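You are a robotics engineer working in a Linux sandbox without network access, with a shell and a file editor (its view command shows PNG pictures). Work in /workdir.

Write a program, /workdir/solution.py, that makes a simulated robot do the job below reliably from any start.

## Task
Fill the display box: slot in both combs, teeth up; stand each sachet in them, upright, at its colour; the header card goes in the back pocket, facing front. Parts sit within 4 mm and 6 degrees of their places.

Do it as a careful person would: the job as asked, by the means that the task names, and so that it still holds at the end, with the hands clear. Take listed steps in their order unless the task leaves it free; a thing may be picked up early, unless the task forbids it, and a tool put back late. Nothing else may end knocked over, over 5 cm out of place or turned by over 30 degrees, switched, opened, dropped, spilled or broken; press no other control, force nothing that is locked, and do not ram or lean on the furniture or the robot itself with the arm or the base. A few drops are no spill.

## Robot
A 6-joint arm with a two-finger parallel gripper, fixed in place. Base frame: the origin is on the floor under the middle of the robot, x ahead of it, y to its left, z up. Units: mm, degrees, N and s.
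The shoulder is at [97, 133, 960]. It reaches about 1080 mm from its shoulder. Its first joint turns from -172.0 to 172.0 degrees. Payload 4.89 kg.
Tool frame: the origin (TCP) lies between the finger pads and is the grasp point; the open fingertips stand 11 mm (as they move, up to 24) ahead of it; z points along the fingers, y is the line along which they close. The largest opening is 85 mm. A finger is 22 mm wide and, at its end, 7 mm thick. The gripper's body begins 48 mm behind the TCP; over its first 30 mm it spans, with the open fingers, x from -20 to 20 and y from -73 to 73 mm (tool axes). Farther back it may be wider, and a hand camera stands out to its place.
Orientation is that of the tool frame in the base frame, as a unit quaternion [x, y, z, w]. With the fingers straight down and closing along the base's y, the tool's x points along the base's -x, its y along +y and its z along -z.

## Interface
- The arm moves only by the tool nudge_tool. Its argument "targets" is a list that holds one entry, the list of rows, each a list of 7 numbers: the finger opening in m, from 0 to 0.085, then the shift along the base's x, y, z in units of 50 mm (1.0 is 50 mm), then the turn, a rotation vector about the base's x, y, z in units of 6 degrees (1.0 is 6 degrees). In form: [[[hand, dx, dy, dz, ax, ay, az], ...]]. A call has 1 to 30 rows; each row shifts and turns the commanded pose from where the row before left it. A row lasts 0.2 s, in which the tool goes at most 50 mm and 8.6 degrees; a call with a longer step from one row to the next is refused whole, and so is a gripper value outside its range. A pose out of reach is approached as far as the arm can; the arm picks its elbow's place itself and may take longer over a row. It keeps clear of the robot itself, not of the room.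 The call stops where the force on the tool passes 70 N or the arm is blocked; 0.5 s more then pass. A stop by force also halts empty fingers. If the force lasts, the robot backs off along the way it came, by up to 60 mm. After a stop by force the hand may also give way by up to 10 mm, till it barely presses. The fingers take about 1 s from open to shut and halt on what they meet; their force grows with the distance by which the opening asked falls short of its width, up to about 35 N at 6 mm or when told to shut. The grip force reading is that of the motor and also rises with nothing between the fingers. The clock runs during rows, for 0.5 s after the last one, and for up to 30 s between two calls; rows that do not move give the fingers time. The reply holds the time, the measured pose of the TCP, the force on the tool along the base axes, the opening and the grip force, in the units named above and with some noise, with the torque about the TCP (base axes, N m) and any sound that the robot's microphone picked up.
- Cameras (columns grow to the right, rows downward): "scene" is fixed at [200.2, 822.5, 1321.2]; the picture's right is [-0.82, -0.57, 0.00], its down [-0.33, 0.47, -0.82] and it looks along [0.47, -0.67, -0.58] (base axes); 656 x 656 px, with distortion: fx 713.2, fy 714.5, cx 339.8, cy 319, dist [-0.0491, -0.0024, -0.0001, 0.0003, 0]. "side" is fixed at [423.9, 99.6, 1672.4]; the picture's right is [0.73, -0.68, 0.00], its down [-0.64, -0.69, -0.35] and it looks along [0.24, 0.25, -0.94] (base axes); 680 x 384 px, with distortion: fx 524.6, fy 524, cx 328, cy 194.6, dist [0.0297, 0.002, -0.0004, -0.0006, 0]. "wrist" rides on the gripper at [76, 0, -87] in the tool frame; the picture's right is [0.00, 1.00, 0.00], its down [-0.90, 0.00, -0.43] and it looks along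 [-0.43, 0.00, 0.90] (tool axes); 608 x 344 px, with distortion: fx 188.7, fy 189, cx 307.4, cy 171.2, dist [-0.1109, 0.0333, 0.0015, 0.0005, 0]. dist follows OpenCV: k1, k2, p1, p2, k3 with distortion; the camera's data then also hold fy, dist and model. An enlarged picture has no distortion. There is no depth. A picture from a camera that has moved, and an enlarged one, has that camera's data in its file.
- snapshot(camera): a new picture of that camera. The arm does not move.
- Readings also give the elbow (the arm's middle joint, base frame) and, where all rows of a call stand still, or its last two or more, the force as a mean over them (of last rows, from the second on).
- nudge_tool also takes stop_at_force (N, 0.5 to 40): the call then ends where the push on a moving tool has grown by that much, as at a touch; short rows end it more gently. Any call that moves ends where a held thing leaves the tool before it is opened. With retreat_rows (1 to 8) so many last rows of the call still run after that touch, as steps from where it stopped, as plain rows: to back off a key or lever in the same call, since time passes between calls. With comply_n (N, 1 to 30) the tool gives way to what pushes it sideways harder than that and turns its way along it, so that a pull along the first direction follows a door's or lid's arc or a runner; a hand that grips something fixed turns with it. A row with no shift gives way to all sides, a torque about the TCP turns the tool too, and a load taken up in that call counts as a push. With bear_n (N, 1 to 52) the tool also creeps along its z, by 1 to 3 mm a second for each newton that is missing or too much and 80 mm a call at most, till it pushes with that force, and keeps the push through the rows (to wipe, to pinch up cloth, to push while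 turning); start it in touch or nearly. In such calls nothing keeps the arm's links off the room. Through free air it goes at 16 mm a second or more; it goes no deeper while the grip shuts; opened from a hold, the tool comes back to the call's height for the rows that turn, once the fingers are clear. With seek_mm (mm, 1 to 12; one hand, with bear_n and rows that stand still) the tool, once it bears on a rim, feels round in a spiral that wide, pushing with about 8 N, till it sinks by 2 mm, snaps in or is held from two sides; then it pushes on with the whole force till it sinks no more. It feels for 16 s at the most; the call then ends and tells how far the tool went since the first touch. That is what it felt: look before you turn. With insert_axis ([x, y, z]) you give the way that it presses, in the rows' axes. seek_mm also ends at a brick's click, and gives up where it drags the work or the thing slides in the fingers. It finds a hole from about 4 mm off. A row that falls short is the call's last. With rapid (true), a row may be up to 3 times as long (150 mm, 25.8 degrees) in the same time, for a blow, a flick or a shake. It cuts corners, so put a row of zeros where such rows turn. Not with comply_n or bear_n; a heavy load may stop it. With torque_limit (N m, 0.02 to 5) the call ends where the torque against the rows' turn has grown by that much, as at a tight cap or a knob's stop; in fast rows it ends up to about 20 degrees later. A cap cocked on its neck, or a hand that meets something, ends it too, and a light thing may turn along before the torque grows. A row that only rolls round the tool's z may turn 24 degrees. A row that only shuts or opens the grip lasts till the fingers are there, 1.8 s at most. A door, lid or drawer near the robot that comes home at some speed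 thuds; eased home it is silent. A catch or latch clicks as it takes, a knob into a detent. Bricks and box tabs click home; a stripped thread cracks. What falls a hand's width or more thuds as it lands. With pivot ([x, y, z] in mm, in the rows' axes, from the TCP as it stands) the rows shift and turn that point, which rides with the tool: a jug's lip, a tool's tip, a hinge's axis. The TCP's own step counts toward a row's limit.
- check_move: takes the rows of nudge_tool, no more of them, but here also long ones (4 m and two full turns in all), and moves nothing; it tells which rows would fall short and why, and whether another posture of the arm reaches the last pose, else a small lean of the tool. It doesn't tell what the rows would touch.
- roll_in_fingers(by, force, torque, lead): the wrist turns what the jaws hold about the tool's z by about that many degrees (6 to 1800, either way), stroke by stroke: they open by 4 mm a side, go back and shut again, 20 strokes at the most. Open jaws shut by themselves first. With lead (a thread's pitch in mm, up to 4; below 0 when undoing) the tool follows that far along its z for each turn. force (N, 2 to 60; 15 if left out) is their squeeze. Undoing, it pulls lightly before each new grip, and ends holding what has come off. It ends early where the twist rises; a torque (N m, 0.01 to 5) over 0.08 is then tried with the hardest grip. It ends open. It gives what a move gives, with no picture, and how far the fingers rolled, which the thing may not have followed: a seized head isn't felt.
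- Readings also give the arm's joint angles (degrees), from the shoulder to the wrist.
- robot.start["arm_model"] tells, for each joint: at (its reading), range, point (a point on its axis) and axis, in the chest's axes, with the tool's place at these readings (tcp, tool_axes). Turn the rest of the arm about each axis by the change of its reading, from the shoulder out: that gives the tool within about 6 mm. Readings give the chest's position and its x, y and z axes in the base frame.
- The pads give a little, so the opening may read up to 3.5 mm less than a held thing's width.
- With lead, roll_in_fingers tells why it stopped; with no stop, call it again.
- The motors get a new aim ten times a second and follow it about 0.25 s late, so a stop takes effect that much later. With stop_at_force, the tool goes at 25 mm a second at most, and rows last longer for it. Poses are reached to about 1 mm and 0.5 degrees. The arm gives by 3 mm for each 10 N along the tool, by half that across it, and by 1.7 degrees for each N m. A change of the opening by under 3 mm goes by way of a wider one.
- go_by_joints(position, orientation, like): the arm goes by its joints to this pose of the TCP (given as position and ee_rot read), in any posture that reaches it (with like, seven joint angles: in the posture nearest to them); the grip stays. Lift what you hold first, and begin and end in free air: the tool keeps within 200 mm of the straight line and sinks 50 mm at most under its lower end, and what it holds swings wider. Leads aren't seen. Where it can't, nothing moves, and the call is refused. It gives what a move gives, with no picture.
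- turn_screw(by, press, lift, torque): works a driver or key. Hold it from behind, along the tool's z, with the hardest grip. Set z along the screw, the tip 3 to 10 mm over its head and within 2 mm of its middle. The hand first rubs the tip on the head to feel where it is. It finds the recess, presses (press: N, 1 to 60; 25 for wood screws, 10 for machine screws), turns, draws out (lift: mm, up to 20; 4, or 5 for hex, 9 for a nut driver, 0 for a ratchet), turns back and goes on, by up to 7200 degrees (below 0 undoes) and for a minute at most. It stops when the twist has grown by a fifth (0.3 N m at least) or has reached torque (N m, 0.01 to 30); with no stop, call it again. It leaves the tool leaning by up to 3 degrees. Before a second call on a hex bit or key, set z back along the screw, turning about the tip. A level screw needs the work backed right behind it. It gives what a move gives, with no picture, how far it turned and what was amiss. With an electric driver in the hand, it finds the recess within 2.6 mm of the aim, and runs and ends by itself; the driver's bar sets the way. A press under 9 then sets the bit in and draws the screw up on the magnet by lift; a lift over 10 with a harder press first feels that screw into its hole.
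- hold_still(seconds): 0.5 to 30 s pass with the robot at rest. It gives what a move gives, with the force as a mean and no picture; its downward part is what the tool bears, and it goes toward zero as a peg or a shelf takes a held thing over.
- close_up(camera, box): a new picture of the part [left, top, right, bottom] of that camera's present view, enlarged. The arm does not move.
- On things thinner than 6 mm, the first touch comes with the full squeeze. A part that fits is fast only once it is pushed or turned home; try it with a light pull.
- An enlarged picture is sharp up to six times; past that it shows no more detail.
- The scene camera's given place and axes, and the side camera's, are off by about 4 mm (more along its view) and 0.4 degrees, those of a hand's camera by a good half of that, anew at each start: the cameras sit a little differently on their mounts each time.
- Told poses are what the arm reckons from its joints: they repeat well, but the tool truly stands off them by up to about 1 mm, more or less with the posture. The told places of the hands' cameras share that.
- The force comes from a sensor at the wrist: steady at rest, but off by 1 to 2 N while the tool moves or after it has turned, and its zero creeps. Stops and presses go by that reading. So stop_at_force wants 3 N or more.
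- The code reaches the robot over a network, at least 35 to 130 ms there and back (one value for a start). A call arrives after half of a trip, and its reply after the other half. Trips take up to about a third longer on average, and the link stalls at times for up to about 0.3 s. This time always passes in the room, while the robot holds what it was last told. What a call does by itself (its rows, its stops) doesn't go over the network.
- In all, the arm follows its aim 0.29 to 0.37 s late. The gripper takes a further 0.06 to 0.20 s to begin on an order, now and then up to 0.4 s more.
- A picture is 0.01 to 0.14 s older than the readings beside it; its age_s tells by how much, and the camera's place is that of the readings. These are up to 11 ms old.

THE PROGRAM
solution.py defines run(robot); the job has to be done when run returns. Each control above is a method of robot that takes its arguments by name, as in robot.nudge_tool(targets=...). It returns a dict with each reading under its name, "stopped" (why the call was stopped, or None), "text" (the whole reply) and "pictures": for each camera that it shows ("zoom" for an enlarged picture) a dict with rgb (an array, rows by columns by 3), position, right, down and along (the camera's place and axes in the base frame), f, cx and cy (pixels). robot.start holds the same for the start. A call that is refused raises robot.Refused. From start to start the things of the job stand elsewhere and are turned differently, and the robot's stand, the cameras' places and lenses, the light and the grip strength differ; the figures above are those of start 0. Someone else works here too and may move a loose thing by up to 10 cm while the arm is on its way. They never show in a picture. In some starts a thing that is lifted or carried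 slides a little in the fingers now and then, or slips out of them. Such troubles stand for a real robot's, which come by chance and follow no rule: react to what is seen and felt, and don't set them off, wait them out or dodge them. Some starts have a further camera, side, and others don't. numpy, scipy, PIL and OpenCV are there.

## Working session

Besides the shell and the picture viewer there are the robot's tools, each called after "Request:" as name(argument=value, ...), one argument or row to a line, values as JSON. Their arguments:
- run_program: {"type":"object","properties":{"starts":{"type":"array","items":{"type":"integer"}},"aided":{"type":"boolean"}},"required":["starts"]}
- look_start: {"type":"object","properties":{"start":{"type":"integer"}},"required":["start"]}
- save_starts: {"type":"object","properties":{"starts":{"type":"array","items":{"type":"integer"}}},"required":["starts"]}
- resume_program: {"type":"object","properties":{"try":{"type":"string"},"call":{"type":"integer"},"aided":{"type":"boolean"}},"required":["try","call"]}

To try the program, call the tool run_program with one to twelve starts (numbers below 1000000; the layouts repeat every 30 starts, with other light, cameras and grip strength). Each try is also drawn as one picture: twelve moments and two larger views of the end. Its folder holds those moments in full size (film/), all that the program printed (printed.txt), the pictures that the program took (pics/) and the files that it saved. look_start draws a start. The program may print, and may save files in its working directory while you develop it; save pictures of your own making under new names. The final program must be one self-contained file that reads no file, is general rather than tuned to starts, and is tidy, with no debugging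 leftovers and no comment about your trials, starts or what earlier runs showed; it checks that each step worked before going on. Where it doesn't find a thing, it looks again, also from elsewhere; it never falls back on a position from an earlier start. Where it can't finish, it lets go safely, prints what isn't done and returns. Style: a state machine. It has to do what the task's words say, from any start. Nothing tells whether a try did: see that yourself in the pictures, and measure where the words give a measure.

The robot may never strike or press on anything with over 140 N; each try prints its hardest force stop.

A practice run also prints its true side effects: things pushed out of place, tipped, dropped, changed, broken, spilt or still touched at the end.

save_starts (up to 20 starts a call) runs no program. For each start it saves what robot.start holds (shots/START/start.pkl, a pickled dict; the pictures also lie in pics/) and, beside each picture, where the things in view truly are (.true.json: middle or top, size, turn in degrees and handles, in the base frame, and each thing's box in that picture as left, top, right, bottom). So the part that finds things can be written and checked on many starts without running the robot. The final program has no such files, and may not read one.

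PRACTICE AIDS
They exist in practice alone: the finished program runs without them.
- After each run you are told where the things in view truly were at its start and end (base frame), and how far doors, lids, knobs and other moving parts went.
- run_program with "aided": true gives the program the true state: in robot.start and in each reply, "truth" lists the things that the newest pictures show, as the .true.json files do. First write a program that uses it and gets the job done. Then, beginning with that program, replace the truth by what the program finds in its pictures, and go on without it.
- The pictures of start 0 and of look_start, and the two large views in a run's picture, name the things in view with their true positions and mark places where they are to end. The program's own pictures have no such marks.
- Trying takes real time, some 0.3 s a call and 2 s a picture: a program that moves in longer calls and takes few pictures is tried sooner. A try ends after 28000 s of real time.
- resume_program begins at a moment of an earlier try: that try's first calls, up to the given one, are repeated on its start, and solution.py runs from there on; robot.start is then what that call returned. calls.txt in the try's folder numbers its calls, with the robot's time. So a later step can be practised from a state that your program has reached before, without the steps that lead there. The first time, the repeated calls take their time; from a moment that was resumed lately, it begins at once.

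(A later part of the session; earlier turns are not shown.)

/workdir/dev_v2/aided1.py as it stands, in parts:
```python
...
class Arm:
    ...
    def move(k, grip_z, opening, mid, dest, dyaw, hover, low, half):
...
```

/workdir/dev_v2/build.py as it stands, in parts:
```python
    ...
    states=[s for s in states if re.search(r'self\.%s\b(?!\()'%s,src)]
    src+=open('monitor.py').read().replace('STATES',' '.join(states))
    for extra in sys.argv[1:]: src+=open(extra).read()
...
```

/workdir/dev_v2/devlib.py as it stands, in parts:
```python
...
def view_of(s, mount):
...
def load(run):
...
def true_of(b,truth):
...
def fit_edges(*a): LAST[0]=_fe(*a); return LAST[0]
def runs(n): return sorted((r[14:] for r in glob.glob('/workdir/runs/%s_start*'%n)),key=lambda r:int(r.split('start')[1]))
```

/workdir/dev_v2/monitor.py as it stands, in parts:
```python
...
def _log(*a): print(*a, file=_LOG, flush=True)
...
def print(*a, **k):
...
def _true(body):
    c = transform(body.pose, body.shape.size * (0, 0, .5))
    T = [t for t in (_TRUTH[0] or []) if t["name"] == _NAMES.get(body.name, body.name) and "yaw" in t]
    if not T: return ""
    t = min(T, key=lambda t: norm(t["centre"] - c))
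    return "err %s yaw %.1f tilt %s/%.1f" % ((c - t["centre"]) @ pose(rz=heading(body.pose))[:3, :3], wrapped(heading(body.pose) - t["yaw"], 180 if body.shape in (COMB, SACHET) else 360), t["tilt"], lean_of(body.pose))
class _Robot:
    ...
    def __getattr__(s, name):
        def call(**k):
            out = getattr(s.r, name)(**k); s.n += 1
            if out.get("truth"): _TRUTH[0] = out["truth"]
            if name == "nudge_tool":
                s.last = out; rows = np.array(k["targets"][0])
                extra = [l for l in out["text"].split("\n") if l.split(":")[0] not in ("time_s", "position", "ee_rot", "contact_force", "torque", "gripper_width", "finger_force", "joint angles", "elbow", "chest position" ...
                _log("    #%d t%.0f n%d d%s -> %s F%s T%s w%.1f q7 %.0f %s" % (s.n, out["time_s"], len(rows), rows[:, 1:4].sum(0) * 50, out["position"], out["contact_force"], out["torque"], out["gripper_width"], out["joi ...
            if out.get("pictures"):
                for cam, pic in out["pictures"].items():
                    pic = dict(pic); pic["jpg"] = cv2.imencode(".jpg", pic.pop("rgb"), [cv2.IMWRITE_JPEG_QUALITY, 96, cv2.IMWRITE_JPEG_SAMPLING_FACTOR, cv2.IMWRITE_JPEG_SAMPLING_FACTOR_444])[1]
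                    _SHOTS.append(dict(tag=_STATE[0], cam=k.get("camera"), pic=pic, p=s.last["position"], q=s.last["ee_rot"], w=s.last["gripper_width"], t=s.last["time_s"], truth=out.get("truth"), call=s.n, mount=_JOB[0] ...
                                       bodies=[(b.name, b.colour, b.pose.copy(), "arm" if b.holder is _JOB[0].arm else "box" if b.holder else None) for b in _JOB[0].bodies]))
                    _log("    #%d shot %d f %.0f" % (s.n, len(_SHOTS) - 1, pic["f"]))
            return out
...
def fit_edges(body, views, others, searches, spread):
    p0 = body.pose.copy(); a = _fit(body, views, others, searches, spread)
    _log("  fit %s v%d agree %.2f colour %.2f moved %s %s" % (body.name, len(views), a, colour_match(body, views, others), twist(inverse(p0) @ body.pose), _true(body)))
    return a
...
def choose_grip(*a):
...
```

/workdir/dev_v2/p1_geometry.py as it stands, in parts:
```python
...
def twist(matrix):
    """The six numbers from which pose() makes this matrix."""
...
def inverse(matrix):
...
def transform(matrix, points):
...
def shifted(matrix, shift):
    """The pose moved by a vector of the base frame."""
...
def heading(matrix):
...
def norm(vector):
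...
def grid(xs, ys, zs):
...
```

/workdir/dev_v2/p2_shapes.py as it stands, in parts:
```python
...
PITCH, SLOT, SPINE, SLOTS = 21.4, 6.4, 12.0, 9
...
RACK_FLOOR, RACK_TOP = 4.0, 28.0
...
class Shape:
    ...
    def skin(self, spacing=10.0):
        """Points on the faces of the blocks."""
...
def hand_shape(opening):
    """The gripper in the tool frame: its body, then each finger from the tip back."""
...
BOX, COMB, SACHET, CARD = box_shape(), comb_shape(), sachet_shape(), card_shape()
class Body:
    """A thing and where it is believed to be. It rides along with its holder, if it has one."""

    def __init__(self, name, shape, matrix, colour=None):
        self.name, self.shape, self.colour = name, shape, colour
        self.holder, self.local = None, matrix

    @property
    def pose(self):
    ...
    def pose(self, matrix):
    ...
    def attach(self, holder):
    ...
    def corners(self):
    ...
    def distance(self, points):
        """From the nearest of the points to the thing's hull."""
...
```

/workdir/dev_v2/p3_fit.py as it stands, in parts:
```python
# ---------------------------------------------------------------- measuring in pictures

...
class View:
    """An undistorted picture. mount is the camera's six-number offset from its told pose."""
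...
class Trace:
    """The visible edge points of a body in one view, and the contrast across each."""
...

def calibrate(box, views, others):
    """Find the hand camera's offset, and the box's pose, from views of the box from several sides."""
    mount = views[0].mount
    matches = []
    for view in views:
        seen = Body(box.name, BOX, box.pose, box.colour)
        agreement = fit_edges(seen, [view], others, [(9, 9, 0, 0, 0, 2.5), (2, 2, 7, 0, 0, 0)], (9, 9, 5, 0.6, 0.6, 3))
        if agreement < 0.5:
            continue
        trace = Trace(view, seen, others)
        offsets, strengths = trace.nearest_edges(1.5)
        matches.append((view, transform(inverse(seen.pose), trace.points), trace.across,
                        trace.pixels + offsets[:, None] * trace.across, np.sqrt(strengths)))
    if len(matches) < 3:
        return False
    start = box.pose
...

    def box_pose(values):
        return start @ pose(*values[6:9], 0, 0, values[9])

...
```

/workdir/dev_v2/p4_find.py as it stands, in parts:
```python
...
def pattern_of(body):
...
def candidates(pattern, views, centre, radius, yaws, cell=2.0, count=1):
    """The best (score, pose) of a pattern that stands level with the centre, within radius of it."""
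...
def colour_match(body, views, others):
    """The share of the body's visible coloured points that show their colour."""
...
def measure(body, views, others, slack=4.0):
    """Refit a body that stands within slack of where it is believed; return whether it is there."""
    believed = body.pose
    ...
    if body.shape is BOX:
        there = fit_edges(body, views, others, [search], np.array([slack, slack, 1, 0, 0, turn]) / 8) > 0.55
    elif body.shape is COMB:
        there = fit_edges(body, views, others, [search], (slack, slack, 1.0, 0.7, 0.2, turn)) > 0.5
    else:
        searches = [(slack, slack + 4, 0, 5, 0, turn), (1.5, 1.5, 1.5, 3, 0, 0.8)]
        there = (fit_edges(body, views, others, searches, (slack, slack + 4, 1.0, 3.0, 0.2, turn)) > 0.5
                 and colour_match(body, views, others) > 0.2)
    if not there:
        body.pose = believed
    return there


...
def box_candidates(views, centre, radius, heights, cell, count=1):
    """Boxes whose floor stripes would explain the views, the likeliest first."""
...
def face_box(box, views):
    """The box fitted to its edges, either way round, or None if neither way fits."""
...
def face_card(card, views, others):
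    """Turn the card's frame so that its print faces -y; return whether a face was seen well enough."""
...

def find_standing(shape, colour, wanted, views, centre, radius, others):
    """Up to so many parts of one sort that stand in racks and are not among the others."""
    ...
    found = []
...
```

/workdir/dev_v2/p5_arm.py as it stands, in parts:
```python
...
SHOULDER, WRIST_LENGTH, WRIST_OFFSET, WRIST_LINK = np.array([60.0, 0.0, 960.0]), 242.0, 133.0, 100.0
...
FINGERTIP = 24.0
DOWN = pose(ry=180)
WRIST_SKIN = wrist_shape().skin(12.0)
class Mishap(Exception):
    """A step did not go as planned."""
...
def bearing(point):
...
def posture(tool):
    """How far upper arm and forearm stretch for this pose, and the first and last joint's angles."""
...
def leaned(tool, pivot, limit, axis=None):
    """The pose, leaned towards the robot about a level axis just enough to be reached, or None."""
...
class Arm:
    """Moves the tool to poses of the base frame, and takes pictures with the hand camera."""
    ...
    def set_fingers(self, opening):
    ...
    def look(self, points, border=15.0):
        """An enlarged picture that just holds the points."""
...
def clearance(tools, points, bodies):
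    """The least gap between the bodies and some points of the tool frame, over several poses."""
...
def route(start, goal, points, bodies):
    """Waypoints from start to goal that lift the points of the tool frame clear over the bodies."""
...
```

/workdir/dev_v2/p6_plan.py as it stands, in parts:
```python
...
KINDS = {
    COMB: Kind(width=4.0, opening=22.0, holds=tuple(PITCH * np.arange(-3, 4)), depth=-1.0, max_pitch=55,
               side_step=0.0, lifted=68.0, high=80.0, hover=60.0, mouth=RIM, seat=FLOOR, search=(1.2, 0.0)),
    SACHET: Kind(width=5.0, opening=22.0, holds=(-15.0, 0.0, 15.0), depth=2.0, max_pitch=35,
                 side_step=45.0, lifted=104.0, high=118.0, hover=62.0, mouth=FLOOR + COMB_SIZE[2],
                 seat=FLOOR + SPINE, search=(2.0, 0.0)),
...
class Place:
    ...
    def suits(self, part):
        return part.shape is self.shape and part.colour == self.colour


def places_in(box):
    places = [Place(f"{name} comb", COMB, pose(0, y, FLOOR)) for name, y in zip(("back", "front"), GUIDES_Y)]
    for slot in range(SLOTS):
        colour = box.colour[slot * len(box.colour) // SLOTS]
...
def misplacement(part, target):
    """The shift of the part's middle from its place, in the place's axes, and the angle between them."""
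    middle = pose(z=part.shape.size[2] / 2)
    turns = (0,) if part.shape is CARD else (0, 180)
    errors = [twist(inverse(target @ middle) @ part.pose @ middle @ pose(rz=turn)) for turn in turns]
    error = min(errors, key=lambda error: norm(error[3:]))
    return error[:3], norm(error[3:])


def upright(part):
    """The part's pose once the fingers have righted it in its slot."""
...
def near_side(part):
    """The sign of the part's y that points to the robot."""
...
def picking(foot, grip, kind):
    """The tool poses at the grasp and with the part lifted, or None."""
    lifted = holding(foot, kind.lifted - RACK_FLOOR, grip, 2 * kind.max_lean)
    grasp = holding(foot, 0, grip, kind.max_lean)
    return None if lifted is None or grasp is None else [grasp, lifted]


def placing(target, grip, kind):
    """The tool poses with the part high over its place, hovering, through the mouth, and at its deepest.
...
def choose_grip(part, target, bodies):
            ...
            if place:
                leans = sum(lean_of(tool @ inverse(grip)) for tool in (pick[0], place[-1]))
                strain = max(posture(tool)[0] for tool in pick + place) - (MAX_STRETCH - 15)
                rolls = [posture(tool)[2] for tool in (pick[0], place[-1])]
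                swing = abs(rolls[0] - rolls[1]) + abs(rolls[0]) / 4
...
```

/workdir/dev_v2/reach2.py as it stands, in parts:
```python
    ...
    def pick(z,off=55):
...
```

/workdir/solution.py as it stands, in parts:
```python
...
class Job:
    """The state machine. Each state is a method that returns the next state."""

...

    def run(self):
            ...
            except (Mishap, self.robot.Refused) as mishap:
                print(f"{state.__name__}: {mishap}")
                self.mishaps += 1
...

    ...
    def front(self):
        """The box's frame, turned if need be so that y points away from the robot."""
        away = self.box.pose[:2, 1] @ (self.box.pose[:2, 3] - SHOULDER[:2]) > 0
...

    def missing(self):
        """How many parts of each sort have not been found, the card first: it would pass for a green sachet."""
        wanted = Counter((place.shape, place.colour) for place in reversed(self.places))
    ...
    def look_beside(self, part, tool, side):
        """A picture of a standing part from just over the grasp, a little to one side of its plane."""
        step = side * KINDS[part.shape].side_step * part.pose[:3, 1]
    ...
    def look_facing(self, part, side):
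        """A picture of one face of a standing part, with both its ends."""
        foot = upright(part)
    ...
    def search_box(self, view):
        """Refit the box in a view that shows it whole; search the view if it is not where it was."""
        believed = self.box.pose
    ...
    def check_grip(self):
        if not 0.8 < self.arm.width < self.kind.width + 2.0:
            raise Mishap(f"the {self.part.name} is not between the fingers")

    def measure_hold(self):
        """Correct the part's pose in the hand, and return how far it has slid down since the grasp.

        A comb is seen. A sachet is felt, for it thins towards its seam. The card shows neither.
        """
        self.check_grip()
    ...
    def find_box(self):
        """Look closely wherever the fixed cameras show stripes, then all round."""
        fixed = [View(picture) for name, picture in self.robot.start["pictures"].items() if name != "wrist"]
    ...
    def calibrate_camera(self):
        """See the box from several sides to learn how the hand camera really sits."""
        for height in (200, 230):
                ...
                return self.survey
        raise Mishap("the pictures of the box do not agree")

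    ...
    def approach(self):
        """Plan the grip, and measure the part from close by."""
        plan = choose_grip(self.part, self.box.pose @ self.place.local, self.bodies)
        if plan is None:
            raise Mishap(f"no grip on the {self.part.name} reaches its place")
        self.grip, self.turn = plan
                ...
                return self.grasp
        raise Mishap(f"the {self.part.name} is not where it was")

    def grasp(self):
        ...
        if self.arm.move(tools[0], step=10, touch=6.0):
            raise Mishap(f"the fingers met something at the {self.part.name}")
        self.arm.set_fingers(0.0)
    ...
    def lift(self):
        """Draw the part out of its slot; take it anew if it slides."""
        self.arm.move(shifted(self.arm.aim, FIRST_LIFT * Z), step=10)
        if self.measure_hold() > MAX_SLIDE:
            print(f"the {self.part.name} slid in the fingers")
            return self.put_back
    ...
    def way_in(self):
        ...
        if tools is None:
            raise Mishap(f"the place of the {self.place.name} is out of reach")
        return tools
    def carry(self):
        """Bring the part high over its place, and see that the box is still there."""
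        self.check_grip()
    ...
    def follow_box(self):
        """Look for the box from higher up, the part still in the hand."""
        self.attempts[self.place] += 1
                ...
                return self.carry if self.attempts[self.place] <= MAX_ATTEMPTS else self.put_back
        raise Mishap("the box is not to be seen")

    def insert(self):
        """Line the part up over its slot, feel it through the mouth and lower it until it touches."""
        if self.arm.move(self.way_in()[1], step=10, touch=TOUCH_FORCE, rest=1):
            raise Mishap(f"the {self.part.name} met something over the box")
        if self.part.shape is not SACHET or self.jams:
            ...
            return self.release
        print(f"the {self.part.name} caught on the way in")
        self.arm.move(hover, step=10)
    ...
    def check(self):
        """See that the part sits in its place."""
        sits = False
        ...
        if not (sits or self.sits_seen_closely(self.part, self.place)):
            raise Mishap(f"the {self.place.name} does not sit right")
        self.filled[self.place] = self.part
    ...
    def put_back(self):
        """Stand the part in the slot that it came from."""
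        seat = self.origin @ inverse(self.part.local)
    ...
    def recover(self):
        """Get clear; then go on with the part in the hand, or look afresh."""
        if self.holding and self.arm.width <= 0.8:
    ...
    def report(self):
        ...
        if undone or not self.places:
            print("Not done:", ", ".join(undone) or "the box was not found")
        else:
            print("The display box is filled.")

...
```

```bash
cd /workdir/dev && cat > p7_job.py <<'E'
# ---------------------------------------------------------------- the job

TABLE_HEIGHTS = np.arange(660.0, 781.0, 20.0)
SURVEY_SPOTS = ((-260, -60), (-140, -210), (140, -210), (260, -90),
                (-380, -170), (-200, 20), (0, -120), (360, -190))
SURVEY_STANCES = ((90, 280), (55, 250), (125, 300))
MAX_ATTEMPTS, MAX_MISHAPS = 6, 30
TOUCH_FORCE, FIRST_LIFT, SAFE_HEIGHT = 4.0, 30.0, 200.0
EMPTY_WIDTH, SEAM_WIDTH, SEAM_SLIDE, MAX_SLIDE = 0.8, 4.3, 20.0, 8.0
SEARCH_STEPS = (0, 0, 1, -1, 2, -2)
SHIFT_LIMIT, ANGLE_LIMIT = 4.0 + 1.5, 6.0 + 2.0     # what the task allows, and the scatter of a measurement


@dataclass
class Handling:
    """How the part at hand is taken to its place, and how far that has got."""
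    grip: np.ndarray            # the tool's planned pose in the part's frame
    turn: float                 # of the part in its place
    origin: np.ndarray = None   # the part's pose in its rack
    grasped: np.ndarray = None  # the part's pose in the tool's frame as the fingers shut
    lifted: np.ndarray = None   # the tool's pose with the part clear of the rack
    delivered: bool = False
    box_confirmed: bool = False
    jams: int = 0


class Job:
    """The state machine. Each state is a method that returns the next state."""

    def __init__(self, robot):
        self.robot, self.arm = robot, Arm(robot)
        self.box, self.places = None, []
        self.waiting, self.filled = [], {}      # the parts in the racks, and the part in each place
        self.place = self.part = self.handling = None
        self.attempts, self.mishaps = Counter(), 0
        self.stances = itertools.cycle(SURVEY_STANCES)

    def run(self):
        state = self.find_box
        while state:
            try:
                state = state()
            except (Mishap, self.robot.Refused) as mishap:
                print(f"{state.__name__}: {mishap}")
                self.mishaps += 1
                if self.mishaps < MAX_MISHAPS:
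                    state = self.recover
                else:
                    state = self.give_up if self.mishaps < MAX_MISHAPS + 3 else self.report

    # -- what is known

    @property
    def holding(self):
        return self.part is not None and self.part.holder is self.arm

    @property
    def standing(self):
        return [self.box, *self.filled.values(), *self.waiting] if self.box else []

    @property
    def bodies(self):
        return self.standing + [self.part] * self.holding

    @property
    def kind(self):
        return KINDS[self.part.shape]

    @property
    def target(self):
        return self.box.pose @ self.place.local @ pose(rz=self.handling.turn)

    @property
    def front(self):
        """The box's frame, turned if need be so that y points away from the robot."""
        away = self.box.pose[:2, 1] @ (self.box.pose[:2, 3] - SHOULDER[:2]) > 0
        return self.box.pose @ pose(rz=0 if away else 180)

    def empty_places(self):
        return [place for place in self.places if place not in self.filled]

    def open_places(self):
        """The empty places of the earliest step that can still be worked on."""
        empty = self.empty_places()
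        if any(place.shape is COMB for place in empty):
            empty = [place for place in empty if place.shape is not SACHET]
        empty = [place for place in empty if self.attempts[place] < MAX_ATTEMPTS]
        return [place for place in empty if place.shape is empty[0].shape]

    def missing(self):
        """How many parts of each sort have not been found, the card first: it would pass for a green sachet."""
        wanted = Counter((place.shape, place.colour) for place in reversed(self.empty_places()))
        return wanted - Counter((part.shape, part.colour) for part in self.waiting)

    # -- moving and looking

    def outline(self):
        """Points, in the tool's frame, on the hand and on what it holds."""
        points = [WRIST_SKIN, hand_shape(self.arm.opening).skin(12.0)]
        if self.holding:
            points.append(transform(self.part.local, self.part.shape.skin(8.0)))
        return np.concatenate(points)

    def travel(self, goal):
        self.arm.move(*route(self.arm.aim, goal, self.outline(), self.standing), rest=1)

    def rise(self):
        height = max(0.0, self.box.pose[2, 3] + SAFE_HEIGHT - self.arm.pose[2, 3])
        clear = leaned(shifted(self.arm.pose, height * Z), self.arm.pose[:3, 3] - 80 * Z, 15)
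        if clear is not None:
            self.arm.move(clear, step=15)

    def look_from(self, tool, pivot, shown):
        """A picture of the points shown from that pose, leaned to be reached and raised to be clear of things."""
        for height in np.arange(0, 100, 20):
            goal = leaned(shifted(tool, height * Z), pivot, 45)
            if goal is not None and clearance([goal], self.outline(), self.standing) > 10:
                self.travel(goal)
                return self.arm.look(shown)
        raise Mishap("the camera cannot get to its place")

    def look_down(self, point, yaw, height, shown, pitch=0.0):
        return self.look_from(pose(*point, rz=yaw) @ pose(ry=-pitch) @ pose(30, 0, height) @ DOWN, point, shown)

    def look_around(self, point, yaw, height, span):
        return self.look_down(point, yaw, height, point + grid((-span, span), (-span, span), (0, 100)))

    def look_beside(self, part, tool, side):
        """A picture of a standing part from just over the grasp, a little to one side of its plane."""
        step = side * KINDS[part.shape].side_step * part.pose[:3, 1]
        return self.look_from(shifted(tool, step + 60 * Z), tool[:3, 3] - 60 * Z, part.corners())

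    def look_facing(self, part, side):
        """A picture of one face of a standing part, with both its ends."""
        foot = upright(part)
        point = transform(foot, (0, side * 0.5 * part.shape.size[2], 0))
        return self.look_down(point, heading(foot) - side * 90, part.shape.size[2] + 100, part.corners())

    def look_into_box(self):
        """Two pictures of all that is in the box, which is searched for if it is not where it was."""
        if not self.search_box(self.look_around(self.box.pose[:3, 3], heading(self.front) + 90, 280, 220)):
            self.search_box(self.look_around(self.box.pose[:3, 3], heading(self.front) + 45, 280, 220))
        return [self.look_down(transform(self.front, (x, -30, 0)), heading(self.front) + 90, 240,
                               self.box.corners() + 40 * Z) for x in (-70, 70)]

    def search_box(self, view):
        """Refit the box in a view that shows it whole; search the view if it is not where it was."""
        believed = self.box.pose
        if measure(self.box, [view], self.bodies, 14.0):
            return True
        pattern = pattern_of(self.box) + [(colour, weight / SLOTS, transform(place.local, points))
                                          for place, part in self.filled.items() if place.shape is not COMB
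                                          for colour, weight, points in pattern_of(part)]
        for _, matrix in candidates(pattern, [view], believed[:3, 3], 160, heading(believed) + np.arange(-60, 61, 3), 3.0, 4):
            self.box.pose = matrix
            if measure(self.box, [view], self.bodies, 14.0):
                return True
        self.box.pose = believed
        return False

    def box_is_there(self):
        return measure(self.box, [self.arm.look(self.box.corners())], self.bodies) or self.handling.box_confirmed

    def confirm(self, place, views):
        """Count the place as filled only if its part is seen in it, in the views or else from close by."""
        part = self.filled.setdefault(place, place.occupant(self.box))

        def sits(views):
            part.local = place.local
            if not measure(part, views, self.bodies):
                return False
            shift, angle = misplacement(part, self.box.pose @ place.local)
            return shift < SHIFT_LIMIT and angle < ANGLE_LIMIT

        if views and sits(views):
            return True
        for side in np.array([1, -1]) * near_side(part):
            view = self.look_facing(place.occupant(self.box), side)
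            measure(self.box, [view], self.bodies, 8.0)
            if sits([view]):
                return True
        del self.filled[place]
        return False

    # -- the part in the hand

    def check_grip(self):
        if not EMPTY_WIDTH < self.arm.width < self.kind.width + 2.0:
            raise Mishap(f"the {self.part.name} is not between the fingers")

    def measure_hold(self):
        """Correct the part's pose in the hand, and return how far it has slid down since the grasp.

        A comb is seen. A sachet is felt, for it thins towards its seam. The card shows neither.
        """
        self.check_grip()
        grasped = self.handling.grasped
        if self.part.shape is SACHET and self.arm.width < SEAM_WIDTH:
            self.part.local = grasped @ pose(z=-SEAM_SLIDE)
        if self.part.shape is COMB:
            believed, self.part.local = self.part.local, grasped @ pose(z=-11)
            view = self.arm.look(self.part.corners())
            searches = [(3, 1.5, 14, 0, 9 if self.handling.jams else 1, 0)]
            if fit_edges(self.part, [view], [], searches, (3, 0.7, 15, 0.1, 4, 0.3)) < 0.45:
                self.part.local = believed
        return -twist(inverse(grasped) @ self.part.local)[2]

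    def way_in(self):
        tools = placing(self.target, inverse(self.part.local), self.kind)
        if tools is None:
            raise Mishap(f"the place of the {self.place.name} is out of reach")
        return tools

    def let_go(self):
        """Open the fingers a little and draw them off the part."""
        self.arm.set_fingers(self.kind.width + 6.0)
        self.part.attach(None)
        self.arm.move(shifted(self.arm.aim, 50 * self.part.pose[:3, 2]), step=15)

    # -- states

    def find_box(self):
        """Look closely wherever the fixed cameras show stripes, then all round."""
        fixed = [View(picture) for name, picture in self.robot.start["pictures"].items() if name != "wrist"]
        height = np.median(TABLE_HEIGHTS)
        spots = [box.pose[:3, 3] for box in box_candidates(fixed, SHOULDER + 400 * X, 750, [height], 8.0, 2)[:3]]
        spots += [pose(*SHOULDER[:2], height, rz=turn)[:3] @ (700, 0, 0, 1) for turn in (0, 35, -35, 70, -70)]
        for spot in spots:
            view = self.look_around(spot, bearing(spot), 320, 400)
            for candidate in box_candidates([view], spot, 330, TABLE_HEIGHTS, 4.0)[:2]:
                self.box = face_box(candidate, [view])
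                if self.box:
                    return self.calibrate_camera
        return self.report

    def calibrate_camera(self):
        """See the box from several sides to learn how the hand camera really sits."""
        for height in (200, 230):
            views = []
            for turn, pitch in ((180, 0), (120, 35), (60, 35), (0, 0), (90, 0)):
                views.append(self.look_down(self.box.pose[:3, 3], heading(self.front) + turn, height + pitch / 2,
                                            self.box.corners(), pitch))
                if not pitch:
                    self.search_box(views[-1])
            box = face_box(self.box, views[-2:])
            if box and calibrate(box, views, least=3) and calibrate(box, views, least=4):
                self.box, self.places = box, places_in(box)
                return self.survey
        raise Mishap("the pictures of the box do not agree")

    def survey(self):
        """Look round the box from ever more spots until every part is found; each time from another stance."""
        turn, height = next(self.stances)
        self.arm.opening, self.waiting, views = 85.0, [], []
        for spot in SURVEY_SPOTS:
            views.append(self.look_around(transform(self.front, (*spot, 0)), heading(self.front) + turn, height, 330))
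            if len(views) >= 4 and len(views) % 2 == 0:
                centre = transform(self.front, (0, -60, RACK_FLOOR))
                for (shape, colour), wanted in self.missing().items():
                    self.waiting += find_standing(shape, colour, wanted, views, centre, 480, self.bodies)
                if not self.missing():
                    break
        return self.choose

    def choose(self):
        """Take up the first empty place for which there is a part; after a failure, with another part."""
        places, self.handling = self.open_places(), None
        for place in places:
            suited = [part for part in self.waiting if place.suits(part)]
            if suited:
                self.place, self.part = place, suited[self.attempts[place] % len(suited)]
                self.attempts[place] += 1
                return self.approach
        self.attempts.update(places)
        return self.survey if places else self.inspect

    def approach(self):
        """Plan the grip, and measure the part from close by."""
        plan = choose_grip(self.part, self.box.pose @ self.place.local, self.bodies)
        if plan is None:
            raise Mishap(f"no grip on the {self.part.name} reaches its place")
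        self.handling, self.arm.opening = Handling(*plan), self.kind.opening
        grasp = upright(self.part) @ self.handling.grip
        nearer = near_side(self.part)
        for side in (nearer, -nearer):
            views = [self.look_facing(self.part, nearer)] if self.part.shape is CARD else []
            views.append(self.look_beside(self.part, grasp, side))
            if any(measure(self.part, views, self.bodies, slack) for slack in (4.0, 12.0)):
                return self.grasp
        raise Mishap(f"the {self.part.name} is not where it was")

    def grasp(self):
        foot, grip = upright(self.part), self.handling.grip
        tools = picking(foot, grip, self.kind)
        if tools is None:
            return self.choose
        over, grasp, self.handling.lifted = tools
        self.travel(over)
        if self.arm.move(grasp, step=10, touch=6.0):
            raise Mishap(f"the fingers met something at the {self.part.name}")
        self.arm.set_fingers(0.0)
        self.check_grip()
        in_plane = twist(grip @ inverse(self.arm.pose) @ foot) * (1, 0, 1, 0, 1, 0)
        self.part.holder, self.part.local = self.arm, inverse(grip) @ pose(*in_plane)
        self.handling.grasped, self.handling.origin = self.part.local, self.part.pose
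        self.waiting.remove(self.part)
        return self.lift

    def lift(self):
        """Draw the part out of its slot; take it anew if it slides."""
        self.arm.move(shifted(self.arm.aim, FIRST_LIFT * Z), step=10)
        if self.measure_hold() > MAX_SLIDE:
            print(f"the {self.part.name} slid in the fingers")
            return self.put_back
        self.arm.move(self.handling.lifted, step=25)
        return self.carry

    def carry(self):
        """Bring the part high over its place, and see that the box is still there."""
        self.check_grip()
        self.travel(self.way_in()[0])
        self.handling.delivered = True
        self.measure_hold()
        return self.insert if self.box_is_there() else self.follow_box

    def follow_box(self):
        """Look for the box from higher up, the part still in the hand."""
        believed = self.box.pose
        for turn in (90, 45):
            if self.search_box(self.look_around(believed[:3, 3], heading(self.front) + turn, 280, 220)):
                self.handling.box_confirmed = norm(twist(inverse(believed) @ self.box.pose)) < 2.0
                return self.go_on
        raise Mishap("the box is not to be seen")

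    def go_on(self):
        """After a hitch, bring the part to its place once more if that is still worth trying."""
        self.attempts[self.place] += 1
        return self.carry if self.attempts[self.place] <= MAX_ATTEMPTS else self.put_back

    def insert(self):
        """Line the part up over its slot, feel it through the mouth and lower it until it touches."""
        if self.arm.move(self.way_in()[1], step=10, touch=TOUCH_FORCE, rest=1):
            raise Mishap(f"the {self.part.name} met something over the box")
        if not self.box_is_there():
            return self.follow_box
        if self.handling.jams:
            self.measure_hold()
        aside = SEARCH_STEPS[self.handling.jams] * self.target[:3, :2] @ self.kind.search
        hover, *entry, through, deep = (shifted(tool, aside) for tool in self.way_in()[1:])
        self.arm.move(hover)
        if entry:
            touched = self.arm.move(entry[0], step=1.2, touch=TOUCH_FORCE)
            over = (self.arm.pose[2, 3] - entry[0][2, 3] + 3.0) * Z * touched
            self.arm.move(*(shifted(tool, over) for tool in entry), step=2, touch=2 * TOUCH_FORCE)
        if not self.arm.move(through, step=1.2, touch=TOUCH_FORCE):
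            self.arm.move(shifted(deep, -3 * Z), step=3, touch=TOUCH_FORCE)
            self.check_grip()
            return self.release
        print(f"the {self.part.name} caught on the way in")
        self.handling.jams, self.handling.box_confirmed = self.handling.jams + 1, False
        self.arm.move(hover, step=10)
        return self.insert if self.handling.jams < len(SEARCH_STEPS) else self.put_back

    def release(self):
        self.let_go()
        self.filled[self.place] = self.place.occupant(self.box)
        return self.check

    def check(self):
        """See that the part sits in its place."""
        views = []
        if self.part.shape is not CARD:
            free_side = np.sign(self.part.pose[:3, 1] @ self.box.pose[:3, :3] @ (1, -1, 0))
            views.append(self.look_beside(self.part, self.target @ self.handling.grip, free_side))
            measure(self.box, views, self.bodies)
        if not self.confirm(self.place, views):
            raise Mishap(f"the {self.place.name} does not sit right")
        return self.choose

    def put_back(self):
        """Stand the part in the slot that it came from."""
        self.check_grip()
        origin = self.handling.origin
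        seat = origin @ inverse(self.part.local)
        over = shifted(seat, FIRST_LIFT * Z)
        if norm(self.arm.aim[:2, 3] - seat[:2, 3]) > 4:
            self.travel(self.handling.lifted)
            self.arm.move(over, step=10, touch=TOUCH_FORCE)
        for step in (0, 1, -1, 0.3):
            aside = step * origin[:3, 1]
            if step:
                self.arm.move(over, shifted(over, aside), step=10)
            self.arm.move(shifted(seat, aside - 6 * Z), step=2, touch=TOUCH_FORCE)
            if self.arm.pose[2, 3] < seat[2, 3] + 8:
                break
        self.let_go()
        self.part.pose = origin
        self.waiting.append(self.part)
        return self.choose

    def recover(self):
        """Get clear; then go on with the part in the hand, or look afresh."""
        if not self.places:
            self.box = None
            return self.find_box
        if self.arm.width <= EMPTY_WIDTH:
            self.part = None
        self.rise()
        if self.holding:
            return self.go_on
        views = self.look_into_box()
        if self.handling and self.handling.delivered:
            self.confirm(self.place, views)
        return self.survey

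    def inspect(self):
        """Look the whole box over once more; go back to any place that turns out empty."""
        self.arm.opening = 85.0
        views = self.look_into_box()
        for place in list(self.filled):
            self.confirm(place, views)
        return self.survey if self.open_places() else self.report

    def give_up(self):
        """Set down what is in the hand, and get clear."""
        if self.holding:
            self.arm.move(shifted(self.arm.aim, (self.box.pose[2, 3] - self.part.pose[2, 3]) * Z), step=3, touch=TOUCH_FORCE)
            self.let_go()
        if self.box:
            self.rise()
        return self.report

    def report(self):
        if not self.places:
            print("Not done: the box was not found.")
        elif self.empty_places():
            print("Not done:", ", ".join(place.name for place in self.empty_places()))
        else:
            print("The display box is filled.")


def run(robot):
    Job(robot).run()
E
python3 - <<'E'
def sub(f,a,b):
    s=open(f).read(); assert s.count(a)==1,(f,a,s.count(a)); open(f,'w').write(s.replace(a,b))
# plan
sub('p6_plan.py','''        return part.shape is self.shape and part.colour == self.colour
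''','''        return part.shape is self.shape and part.colour == self.colour

    def occupant(self, box):
        """A part that stands exactly in this place."""
        return Body(self.name, self.shape, self.local, self.colour, holder=box)
''')
sub('p6_plan.py','''    """The shift of the part's middle from its place, in the place's axes, and the angle between them."""
    middle = pose(z=part.shape.size[2] / 2)
    turns = (0,) if part.shape is CARD else (0, 180)
    errors = [twist(inverse(target @ middle) @ part.pose @ middle @ pose(rz=turn)) for turn in turns]
    error = min(errors, key=lambda error: norm(error[3:]))
    return error[:3], norm(error[3:])
''','''    """The distance of the part's middle from its place, and the angle between them."""
    middle = pose(z=part.shape.size[2] / 2)
    error = twist(inverse(target @ middle) @ part.pose @ middle)
    return norm(error[:3]), norm(error[3:])
''')
sub('p6_plan.py','''    """The tool poses at the grasp and with the part lifted, or None."""
    lifted = holding(foot, kind.lifted - RACK_FLOOR, grip, 2 * kind.max_lean)
    grasp = holding(foot, 0, grip, kind.max_lean)
    return None if lifted is None or grasp is None else [grasp, lifted]
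''','''    """The tool poses over the part, at the grasp and with the part lifted, or None."""
    grasp = holding(foot, 0, grip, kind.max_lean)
    if grasp is None:
        return None
    over = shifted(grasp, (kind.depth + FINGERTIP + 16) * Z)
    tools = [leaned(over, over[:3, 3], 6), grasp, holding(foot, kind.lifted - RACK_FLOOR, grip, 2 * kind.max_lean)]
    return None if any(tool is None for tool in tools) else tools
''')
sub('p6_plan.py','for tool in (pick[0], place[-1]))\n                strain','for tool in (pick[1], place[-1]))\n                strain')
sub('p6_plan.py','rolls = [posture(tool)[2] for tool in (pick[0], place[-1])]','rolls = [posture(tool)[2] for tool in (pick[1], place[-1])]')
# body
sub('p2_shapes.py','''    def __init__(self, name, shape, matrix, colour=None):
        self.name, self.shape, self.colour = name, shape, colour
        self.holder, self.local = None, matrix
''','''    def __init__(self, name, shape, local, colour=None, holder=None):
        self.name, self.shape, self.colour = name, shape, colour
        self.holder, self.local = holder, local
''')
# calibrate
sub('p3_fit.py','''def calibrate(box, views, others):
    """Find the hand camera's offset, and the box's pose, from views of the box from several sides."""''','''def calibrate(box, views, least):
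    """Find the hand camera's offset, and the box's pose, from views of the box, at least so many of which must fit."""''')
sub('p3_fit.py','''        agreement = fit_edges(seen, [view], others, [(9, 9, 0, 0, 0, 2.5), (2, 2, 7, 0, 0, 0)], (9, 9, 5, 0.6, 0.6, 3))
        if agreement < 0.5:
            continue
        trace = Trace(view, seen, others)
''','''        if fit_edges(seen, [view], [], [(16, 16, 0, 0, 0, 2.5), (2, 2, 7, 0, 0, 0)], (9, 9, 5, 0.6, 0.6, 3)) < 0.6:
            continue
        trace = Trace(view, seen, [])
''')
sub('p3_fit.py','if len(matches) < 3:','if len(matches) < least:')
# measure
sub('p4_find.py','''    """Refit a body that stands within slack of where it is believed; return whether it is there."""''','''    """Refit a body that stands within slack of where it is believed; return how well it fits, zero if it is not there."""''')
sub('p4_find.py','''        there = fit_edges(body, views, others, [search], np.array([slack, slack, 1, 0, 0, turn]) / 8) > 0.55
    elif body.shape is COMB:
        there = fit_edges(body, views, others, [search], (slack, slack, 1.0, 0.7, 0.2, turn)) > 0.5
    else:
        searches = [(slack, slack + 4, 0, 5, 0, turn), (1.5, 1.5, 1.5, 3, 0, 0.8)]
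        there = (fit_edges(body, views, others, searches, (slack, slack + 4, 1.0, 3.0, 0.2, turn)) > 0.5
                 and colour_match(body, views, others) > 0.2)
    if not there:
        body.pose = believed
    return there
''','''        agreement = fit_edges(body, views, others, [search], np.array([slack, slack, 1, 0, 0, turn]) / 8)
        there = agreement > 0.62
    elif body.shape is COMB:
        agreement = fit_edges(body, views, others, [search], (slack, slack, 1.0, 0.7, 0.2, turn))
        there = agreement > 0.5
    else:
        searches = [(slack, slack + 4, 0, 5, 0, turn), (1.5, 1.5, 1.5, 3, 0, 0.8)]
        agreement = fit_edges(body, views, others, searches, (slack, slack + 4, 1.0, 3.0, 0.2, turn))
        there = agreement > 0.5 and colour_match(body, views, others) > 0.2
    if not there:
        body.pose = believed
    return agreement * there
''')
s=open('p4_find.py').read(); i=s.index('def find_standing')
s=s[:i]+'''def overlaps(part, others):
    top = transform(part.pose, grid(np.linspace(-0.4, 0.4, 15) * part.shape.size[0], 0, part.shape.size[2] - 10))
    return any(body.distance(top) < 6 for body in others)


def find_standing(shape, colour, wanted, views, centre, radius, others):
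    """Up to so many parts of one sort that stand in racks and are not among the others, the surest first."""
    name = {COMB: "comb", CARD: "header card"}.get(shape, f"{colour} sachet")
    pattern, fitted = pattern_of(Body(name, shape, None, colour)), {}
    for score, matrix in candidates(pattern, views, centre, radius, np.arange(0, 180, 3), count=wanted + 6):
        part = Body(name, shape, matrix, colour)
        if score > 0.3 and not overlaps(part, others):
            agreement = measure(part, views, [*others, *fitted], 14.0 if shape is CARD else 8.0)
            if agreement and (shape is not CARD or face_card(part, views, others)):
                fitted[part] = agreement + colour_match(part, views, others)
    found = []
    for part in sorted(fitted, key=fitted.get, reverse=True):
        if not overlaps(part, [*others, *found]):
            found.append(part)
    return found[:wanted]
'''
open('p4_find.py','w').write(s)
sub('monitor.py','''_NAMES.get(body.name, body.name) and "yaw" in t]''','''_NAMES.get(body.name.split(" in ")[0].replace("back ", "").replace("front ", ""), body.name) and "yaw" in t]''')
sub('monitor.py','''(b.name, b.colour, b.pose.copy(),''','''(b.name.split(" in ")[0].replace("back ", "").replace("front ", ""), b.colour, b.pose.copy(),''')
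sub('monitor.py','''_log("  fit %s v%d agree %.2f colour %.2f moved %s %s" % (body.name,''','''_log("  fit %s v%d agree %.2f colour %.2f moved %s %s" % (body.name.split(" in ")[0].replace("back ", "").replace("front ", ""),''')
E
cat > t23.py <<'E'
from devlib import *
# survey and calibration offline
for run in runs('013')+runs('012'):
    S=load(run); t0=time.time()
    cal=[s for s in S if s['tag'].startswith('calib')][:5]; mount=np.zeros(6); V=[view_of(s,mount) for s in cal]
    box=believed(cal[-1])[0]; box=face_box(box,V[-2:]); ok=calibrate(box,V,3) and calibrate(box,V,4)
    sv=[s for s in S if s['tag']=='survey'][:4]; V=[view_of(s,mount) for s in sv]; truth=[t for s in sv for t in s['truth']]
    found=[]; front=box.pose@pose(rz=0 if box.pose[:2,1]@(box.pose[:2,3]-SHOULDER[:2])>0 else 180)
    for (sh,c),n in Counter((p.shape,p.colour) for p in reversed(places_in(box))).items():
        found+=find_standing(sh,c,n,V,transform(front,(0,-60,4)),480,[box]+found)
    E=np.array([true_of(b,truth)[0] for b in found])
    print(run,ok,mount.round(1),true_of(box,truth)[0].round(1),len(found),np.abs(E).max(0).round(1),'%.0fs'%(time.time()-t0))
E
python3 t23.py; python3 t10.py | tail -32 | cut -c1-150
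```

```text
013_start10 True [-2.3 -0.8  1.9  0.2  0.1  0.2] [0.2 0.6 0.9] 12 [2.  3.3 1.3] 9s
013_start13 True [-1.9  0.6 -1.3 -0.1 -0.2  0. ] [ 0.4 -0.1 -0.5] 12 [2.4 2.4 2.2] 8s
013_start15 True [-0.1  1.3  0.4  0.1  0.1  0. ] [-1.1  0.1  0.7] 12 [1.3 3.  2.2] 9s
013_start16 True [-0.5 -0.   0.9  0.   0.1  0.2] [-0.2 -0.3  0.4] 12 [1.2 2.2 0.8] 8s
013_start17 True [-0.7 -1.5  0.1  0.1 -0.   0.2] [-0.1  0.1  0.8] 12 [1.2 1.1 1.2] 8s
013_start18 True [-0.3  3.9  0.2  0.3 -0.2 -0.1] [ 0.5 -0.   0.6] 12 [2.  3.1 0.8] 9s
013_start19 True [-0.2  1.6  3.7  0.2 -0.1 -0.1] [0.2 1.2 1. ] 12 [0.6 3.5 1.4] 10s
013_start20 True [ 0.2  4.1  6.4 -0.  -0.   0.1] [ 0.3 -0.   0.8] 12 [1.7 1.5 1.7] 8s
013_start21 True [-0.2 -0.2  1.6  0.4 -0.2  0.2] [-0.5 -0.3  0.9] 12 [0.9 1.2 0.8] 9s
013_start22 True [-0.8 -0.8 -1.3  0.4 -0.   0.1] [0.2 1.  1.5] 11 [1.1 2.  1.9] 8s
013_start23 True [ 2.2  0.6 -2.9  0.1  0.1  0. ] [-0.1 -0.6 -0.2] 12 [1.2 2.  2.1] 7s
013_start24 True [ 1.6 -0.7 -0.8  0.1  0.1  0.2] [-0.   0.1  1. ] 12 [1.7 2.4 1.5] 11s
012_start0 True [ 1.2  2.6 -2.9  0.2  0.1 -0. ] [ 0.5 -0.   0.8] 12 [2.2 3.3 1. ] 10s
012_start5 True [ 0.8  3.9 -0.4  0.1 -0.1  0.1] [-0.7 -0.3  0.6] 12 [1.6 1.5 1.4] 8s
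012_start6 True [ 1.6  1.6  2.4  0.2  0.1 -0.1] [ 0.3 -0.2  1.2] 12 [1.4 2.2 1.9] 10s
012_start7 True [ 0.   1.4 -1.7 -0.   0.1  0.1] [0.2 0.1 0.9] 12 [1.4 2.7 1.4] 13s
012_start8 True [ 0.1  0.6  1.1  0.1 -0.  -0.2] [-0.2  0.2  0.6] 12 [1.4 1.6 0.6] 12s
012_start9 True [ 2.4  1.7  0.1  0.1 -0.   0.3] [0.3 1.  1.4] 12 [0.5 2.  1.5] 11s
012_start10 True [-2.4 -0.9  2.   0.2  0.1  0.2] [0.2 0.7 0.9] 12 [1.9 3.1 1.3] 11s
012_start11 True [-0.   1.3 -2.1  0.2 -0.2 -0. ] [-0.7  0.6  1.3] 12 [1.3 2.2 1.4] 11s
012_start13 True [-1.7  0.7 -1.4 -0.1 -0.2  0. ] [ 0.4 -0.2 -0.2] 12 [2.2 3.3 1.5] 9s
012_start14 True [ 1.5  3.8 -0.7  0.1 -0.1 -0.1] [-0.   0.6  0.3] 12 [1.1 1.6 0.6] 11s
012_start16 True [-0.7 -0.   1.1  0.   0.2  0.2] [-0.2 -0.4  0.1] 12 [1.4 2.  0.8] 10s
012_start18 True [-0.3  3.9  0.3  0.3 -0.2 -0.1] [ 0.4 -0.   0.6] 12 [2.1 2.5 0.7] 8s
0 3.6s 0/0/-44 0/0/-44 0/0/46 0/0/46 0/0/46 0/0/46 0/0/46 0/0/46 0/0/46 0/0/46 0/0/46 0/0/136
1 7.9s 0/0/-47 0/0/-47 0/0/43 0/0/43 0/0/43 0/0/43 0/0/43 0/0/43 0/0/43 0/0/43 -15/0/43 0/-25/133
2 3.9s 0/0/-43 0/0/-43 0/0/47 0/5/47 0/0/47 0/0/47 0/0/47 0/0/47 0/0/47 0/0/47 0/0/47 0/0/-43
3 2.6s 0/0/-39 0/0/-39 0/0/51 0/0/51 0/0/51 0/0/51 0/0/51 0/0/51 0/0/51 0/0/51 0/0/51 0/0/-39
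4 4.1s 0/0/-44 0/0/-44 0/0/46 0/-20/-134 0/0/46 0/-10/-134 0/0/46 0/0/46 -15/0/46 0/0/46 0/0/46 0/5/-44
5 5.1s 0/-25/135 0/0/-45 -15/0/45 -15/5/45 0/5/45 0/5/45 -15/5/45 0/10/45 0/10/45 -15/10/45 0/15/45 -28/-45/133 L0.0 4.5
6 4.2s 0/0/-45 0/0/-45 -15/5/45 -15/0/45 0/0/45 0/0/45 0/0/45 0/0/45 0/0/45 0/0/45 0/0/45 0/-10/135
7 3.3s 0/0/-47 0/0/-47 15/-15/43 0/-5/-137 0/0/43 0/0/43 0/0/43 0/0/43 0/0/43 0/0/43 0/0/43 0/0/-47
8 3.9s 0/0/-26 0/0/-26 0/0/64 0/0/64 0/0/64 0/0/64 0/0/64 0/0/64 0/0/64 0/0/64 0/0/64 0/0/-26
9 4.3s 0/0/-46 0/0/-46 0/0/44 0/0/44 0/0/44 0/0/44 0/0/44 0/0/44 0/0/44 0/0/44 0/0/44 0/0/-46
10 3.8s 0/0/-46 0/0/-46 0/0/44 0/0/44 0/0/44 0/0/44 0/0/44 0/0/44 0/0/44 0/0/44 0/0/44 0/0/-46
11 4.9s 0/-5/137 0/0/-43 0/0/47 0/0/47 0/0/47 0/0/47 -15/0/47 -15/0/47 0/5/47 0/5/47 -15/5/47 0/-25/136 L2.5 4.5
12 4.4s 0/0/-48 0/0/-48 0/0/42 0/0/42 0/0/42 0/0/42 0/0/42 0/0/42 0/0/42 0/0/42 0/0/42 0/0/-48
13 9.5s -21/-35/142 0/-10/142 0/5/52 0/-10/-128 0/10/52 0/-15/-128 0/-15/-128 0/-20/-128 0/-25/-128 0/-25/-128 0/-30/-128 -55/-35/141 L2.5 4.0
14 4.4s 0/0/-43 0/0/-43 0/0/47 0/0/47 0/0/47 0/0/47 0/0/47 0/0/47 0/0/47 0/0/47 0/0/47 0/0/-43
15 7.1s 0/0/-38 0/0/-38 0/0/52 0/0/52 0/0/52 0/0/52 0/0/52 0/0/52 0/0/52 0/5/52 0/-10/-128 0/-15/142
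16 4.5s 0/0/-32 0/0/-32 0/5/58 -15/0/58 0/0/58 0/0/58 0/0/58 0/0/58 0/0/58 0/0/58 0/0/58 0/0/-32
17 3.7s 0/0/-45 0/0/-45 0/0/45 0/0/45 0/0/45 0/0/45 0/0/45 0/0/45 0/0/45 0/0/45 0/0/45 0/0/135
18 5.3s 0/5/-45 0/0/-45 0/0/45 0/5/45 0/0/45 0/0/45 -15/0/45 -15/0/45 -15/0/45 0/5/45 0/5/45 0/-15/134 L6.5 5.5
19 4.3s 0/0/-40 0/0/-40 0/0/50 0/0/50 0/0/50 0/0/50 0/0/50 0/0/50 0/0/50 0/0/50 0/0/50 0/-10/140
20 6.3s 0/0/-46 0/0/-46 0/0/44 0/-10/-136 0/0/44 0/0/44 0/0/44 0/0/44 -15/0/44 0/5/44 0/5/44 0/-20/134
21 5.2s 0/0/-47 0/0/-47 0/0/43 0/5/43 0/0/43 0/0/43 0/0/43 0/0/43 0/0/43 0/0/43 -15/0/43 0/-20/133
22 3.9s 0/0/-45 0/0/-45 -15/0/45 0/-30/-135 0/0/45 0/0/45 0/-20/-135 0/0/45 0/-10/-135 -15/0/45 0/5/45 0/-25/135
23 3.2s 0/0/-48 0/0/-48 0/0/42 0/-10/-138 0/0/42 -15/0/42 0/0/42 0/0/42 0/0/42 0/0/42 0/0/42 0/0/-48
24 3.3s 0/0/-45 0/0/-45 0/0/45 0/0/45 0/0/45 0/0/45 0/0/45 0/0/45 0/0/45 0/0/45 0/0/45 0/0/-45
25 3.0s 0/0/-44 0/0/-44 0/0/46 0/0/46 0/0/46 0/0/46 0/0/46 0/0/46 0/0/46 0/0/46 0/0/46 0/-5/136
26 3.0s 0/0/-37 0/0/-37 0/0/53 0/0/53 0/0/53 0/0/53 0/0/53 0/0/53 0/0/53 0/0/53 0/0/53 0/0/143
27 2.7s 0/0/-43 0/0/-43 0/0/47 0/0/47 0/0/47 0/0/47 0/0/47 0/0/47 0/0/47 0/0/47 0/0/47 0/0/137
28 3.1s 0/0/-43 0/0/-43 0/0/47 0/-20/-133 0/0/47 0/0/47 0/-10/-133 0/0/47 0/0/47 -15/0/47 0/0/47 0/0/-43
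29 3.2s 0/0/-46 0/0/-46 -15/0/44 0/0/44 0/0/44 0/0/44 0/0/44 0/0/44 0/0/44 0/0/44 0/0/44 0/0/134
```

```bash
cd /workdir/dev && wc -l p*_*.py && grep -n "def confirm" -A4 p7_job.py && python3 build.py && python3 -m pyflakes ../solution.py 2>&1 | head
```

```text
   63 p1_geometry.py
  184 p2_shapes.py
  213 p3_fit.py
  181 p4_find.py
  145 p5_arm.py
  145 p6_plan.py
  443 p7_job.py
 1374 total
164:    def confirm(self, place, views):
165-        """Count the place as filled only if its part is seen in it, in the views or else from close by."""
166-        part = self.filled.setdefault(place, place.occupant(self.box))
167-
168-        def sits(views):
1462 lines
python3.13: No module named pyflakes
```

```bash
cd /workdir/dev && python3 - <<'E'
def sub(f,a,b):
    s=open(f).read(); assert s.count(a)==1,(f,a,s.count(a)); open(f,'w').write(s.replace(a,b))
sub('p7_job.py','''            self.part = None
        self.rise()
''','''            self.part = None
        if not self.holding and self.arm.opening == 0:
            self.arm.set_fingers(self.arm.width + 6.0)
        self.rise()
''')
E
python3 build.py
```

```text
1464 lines
```

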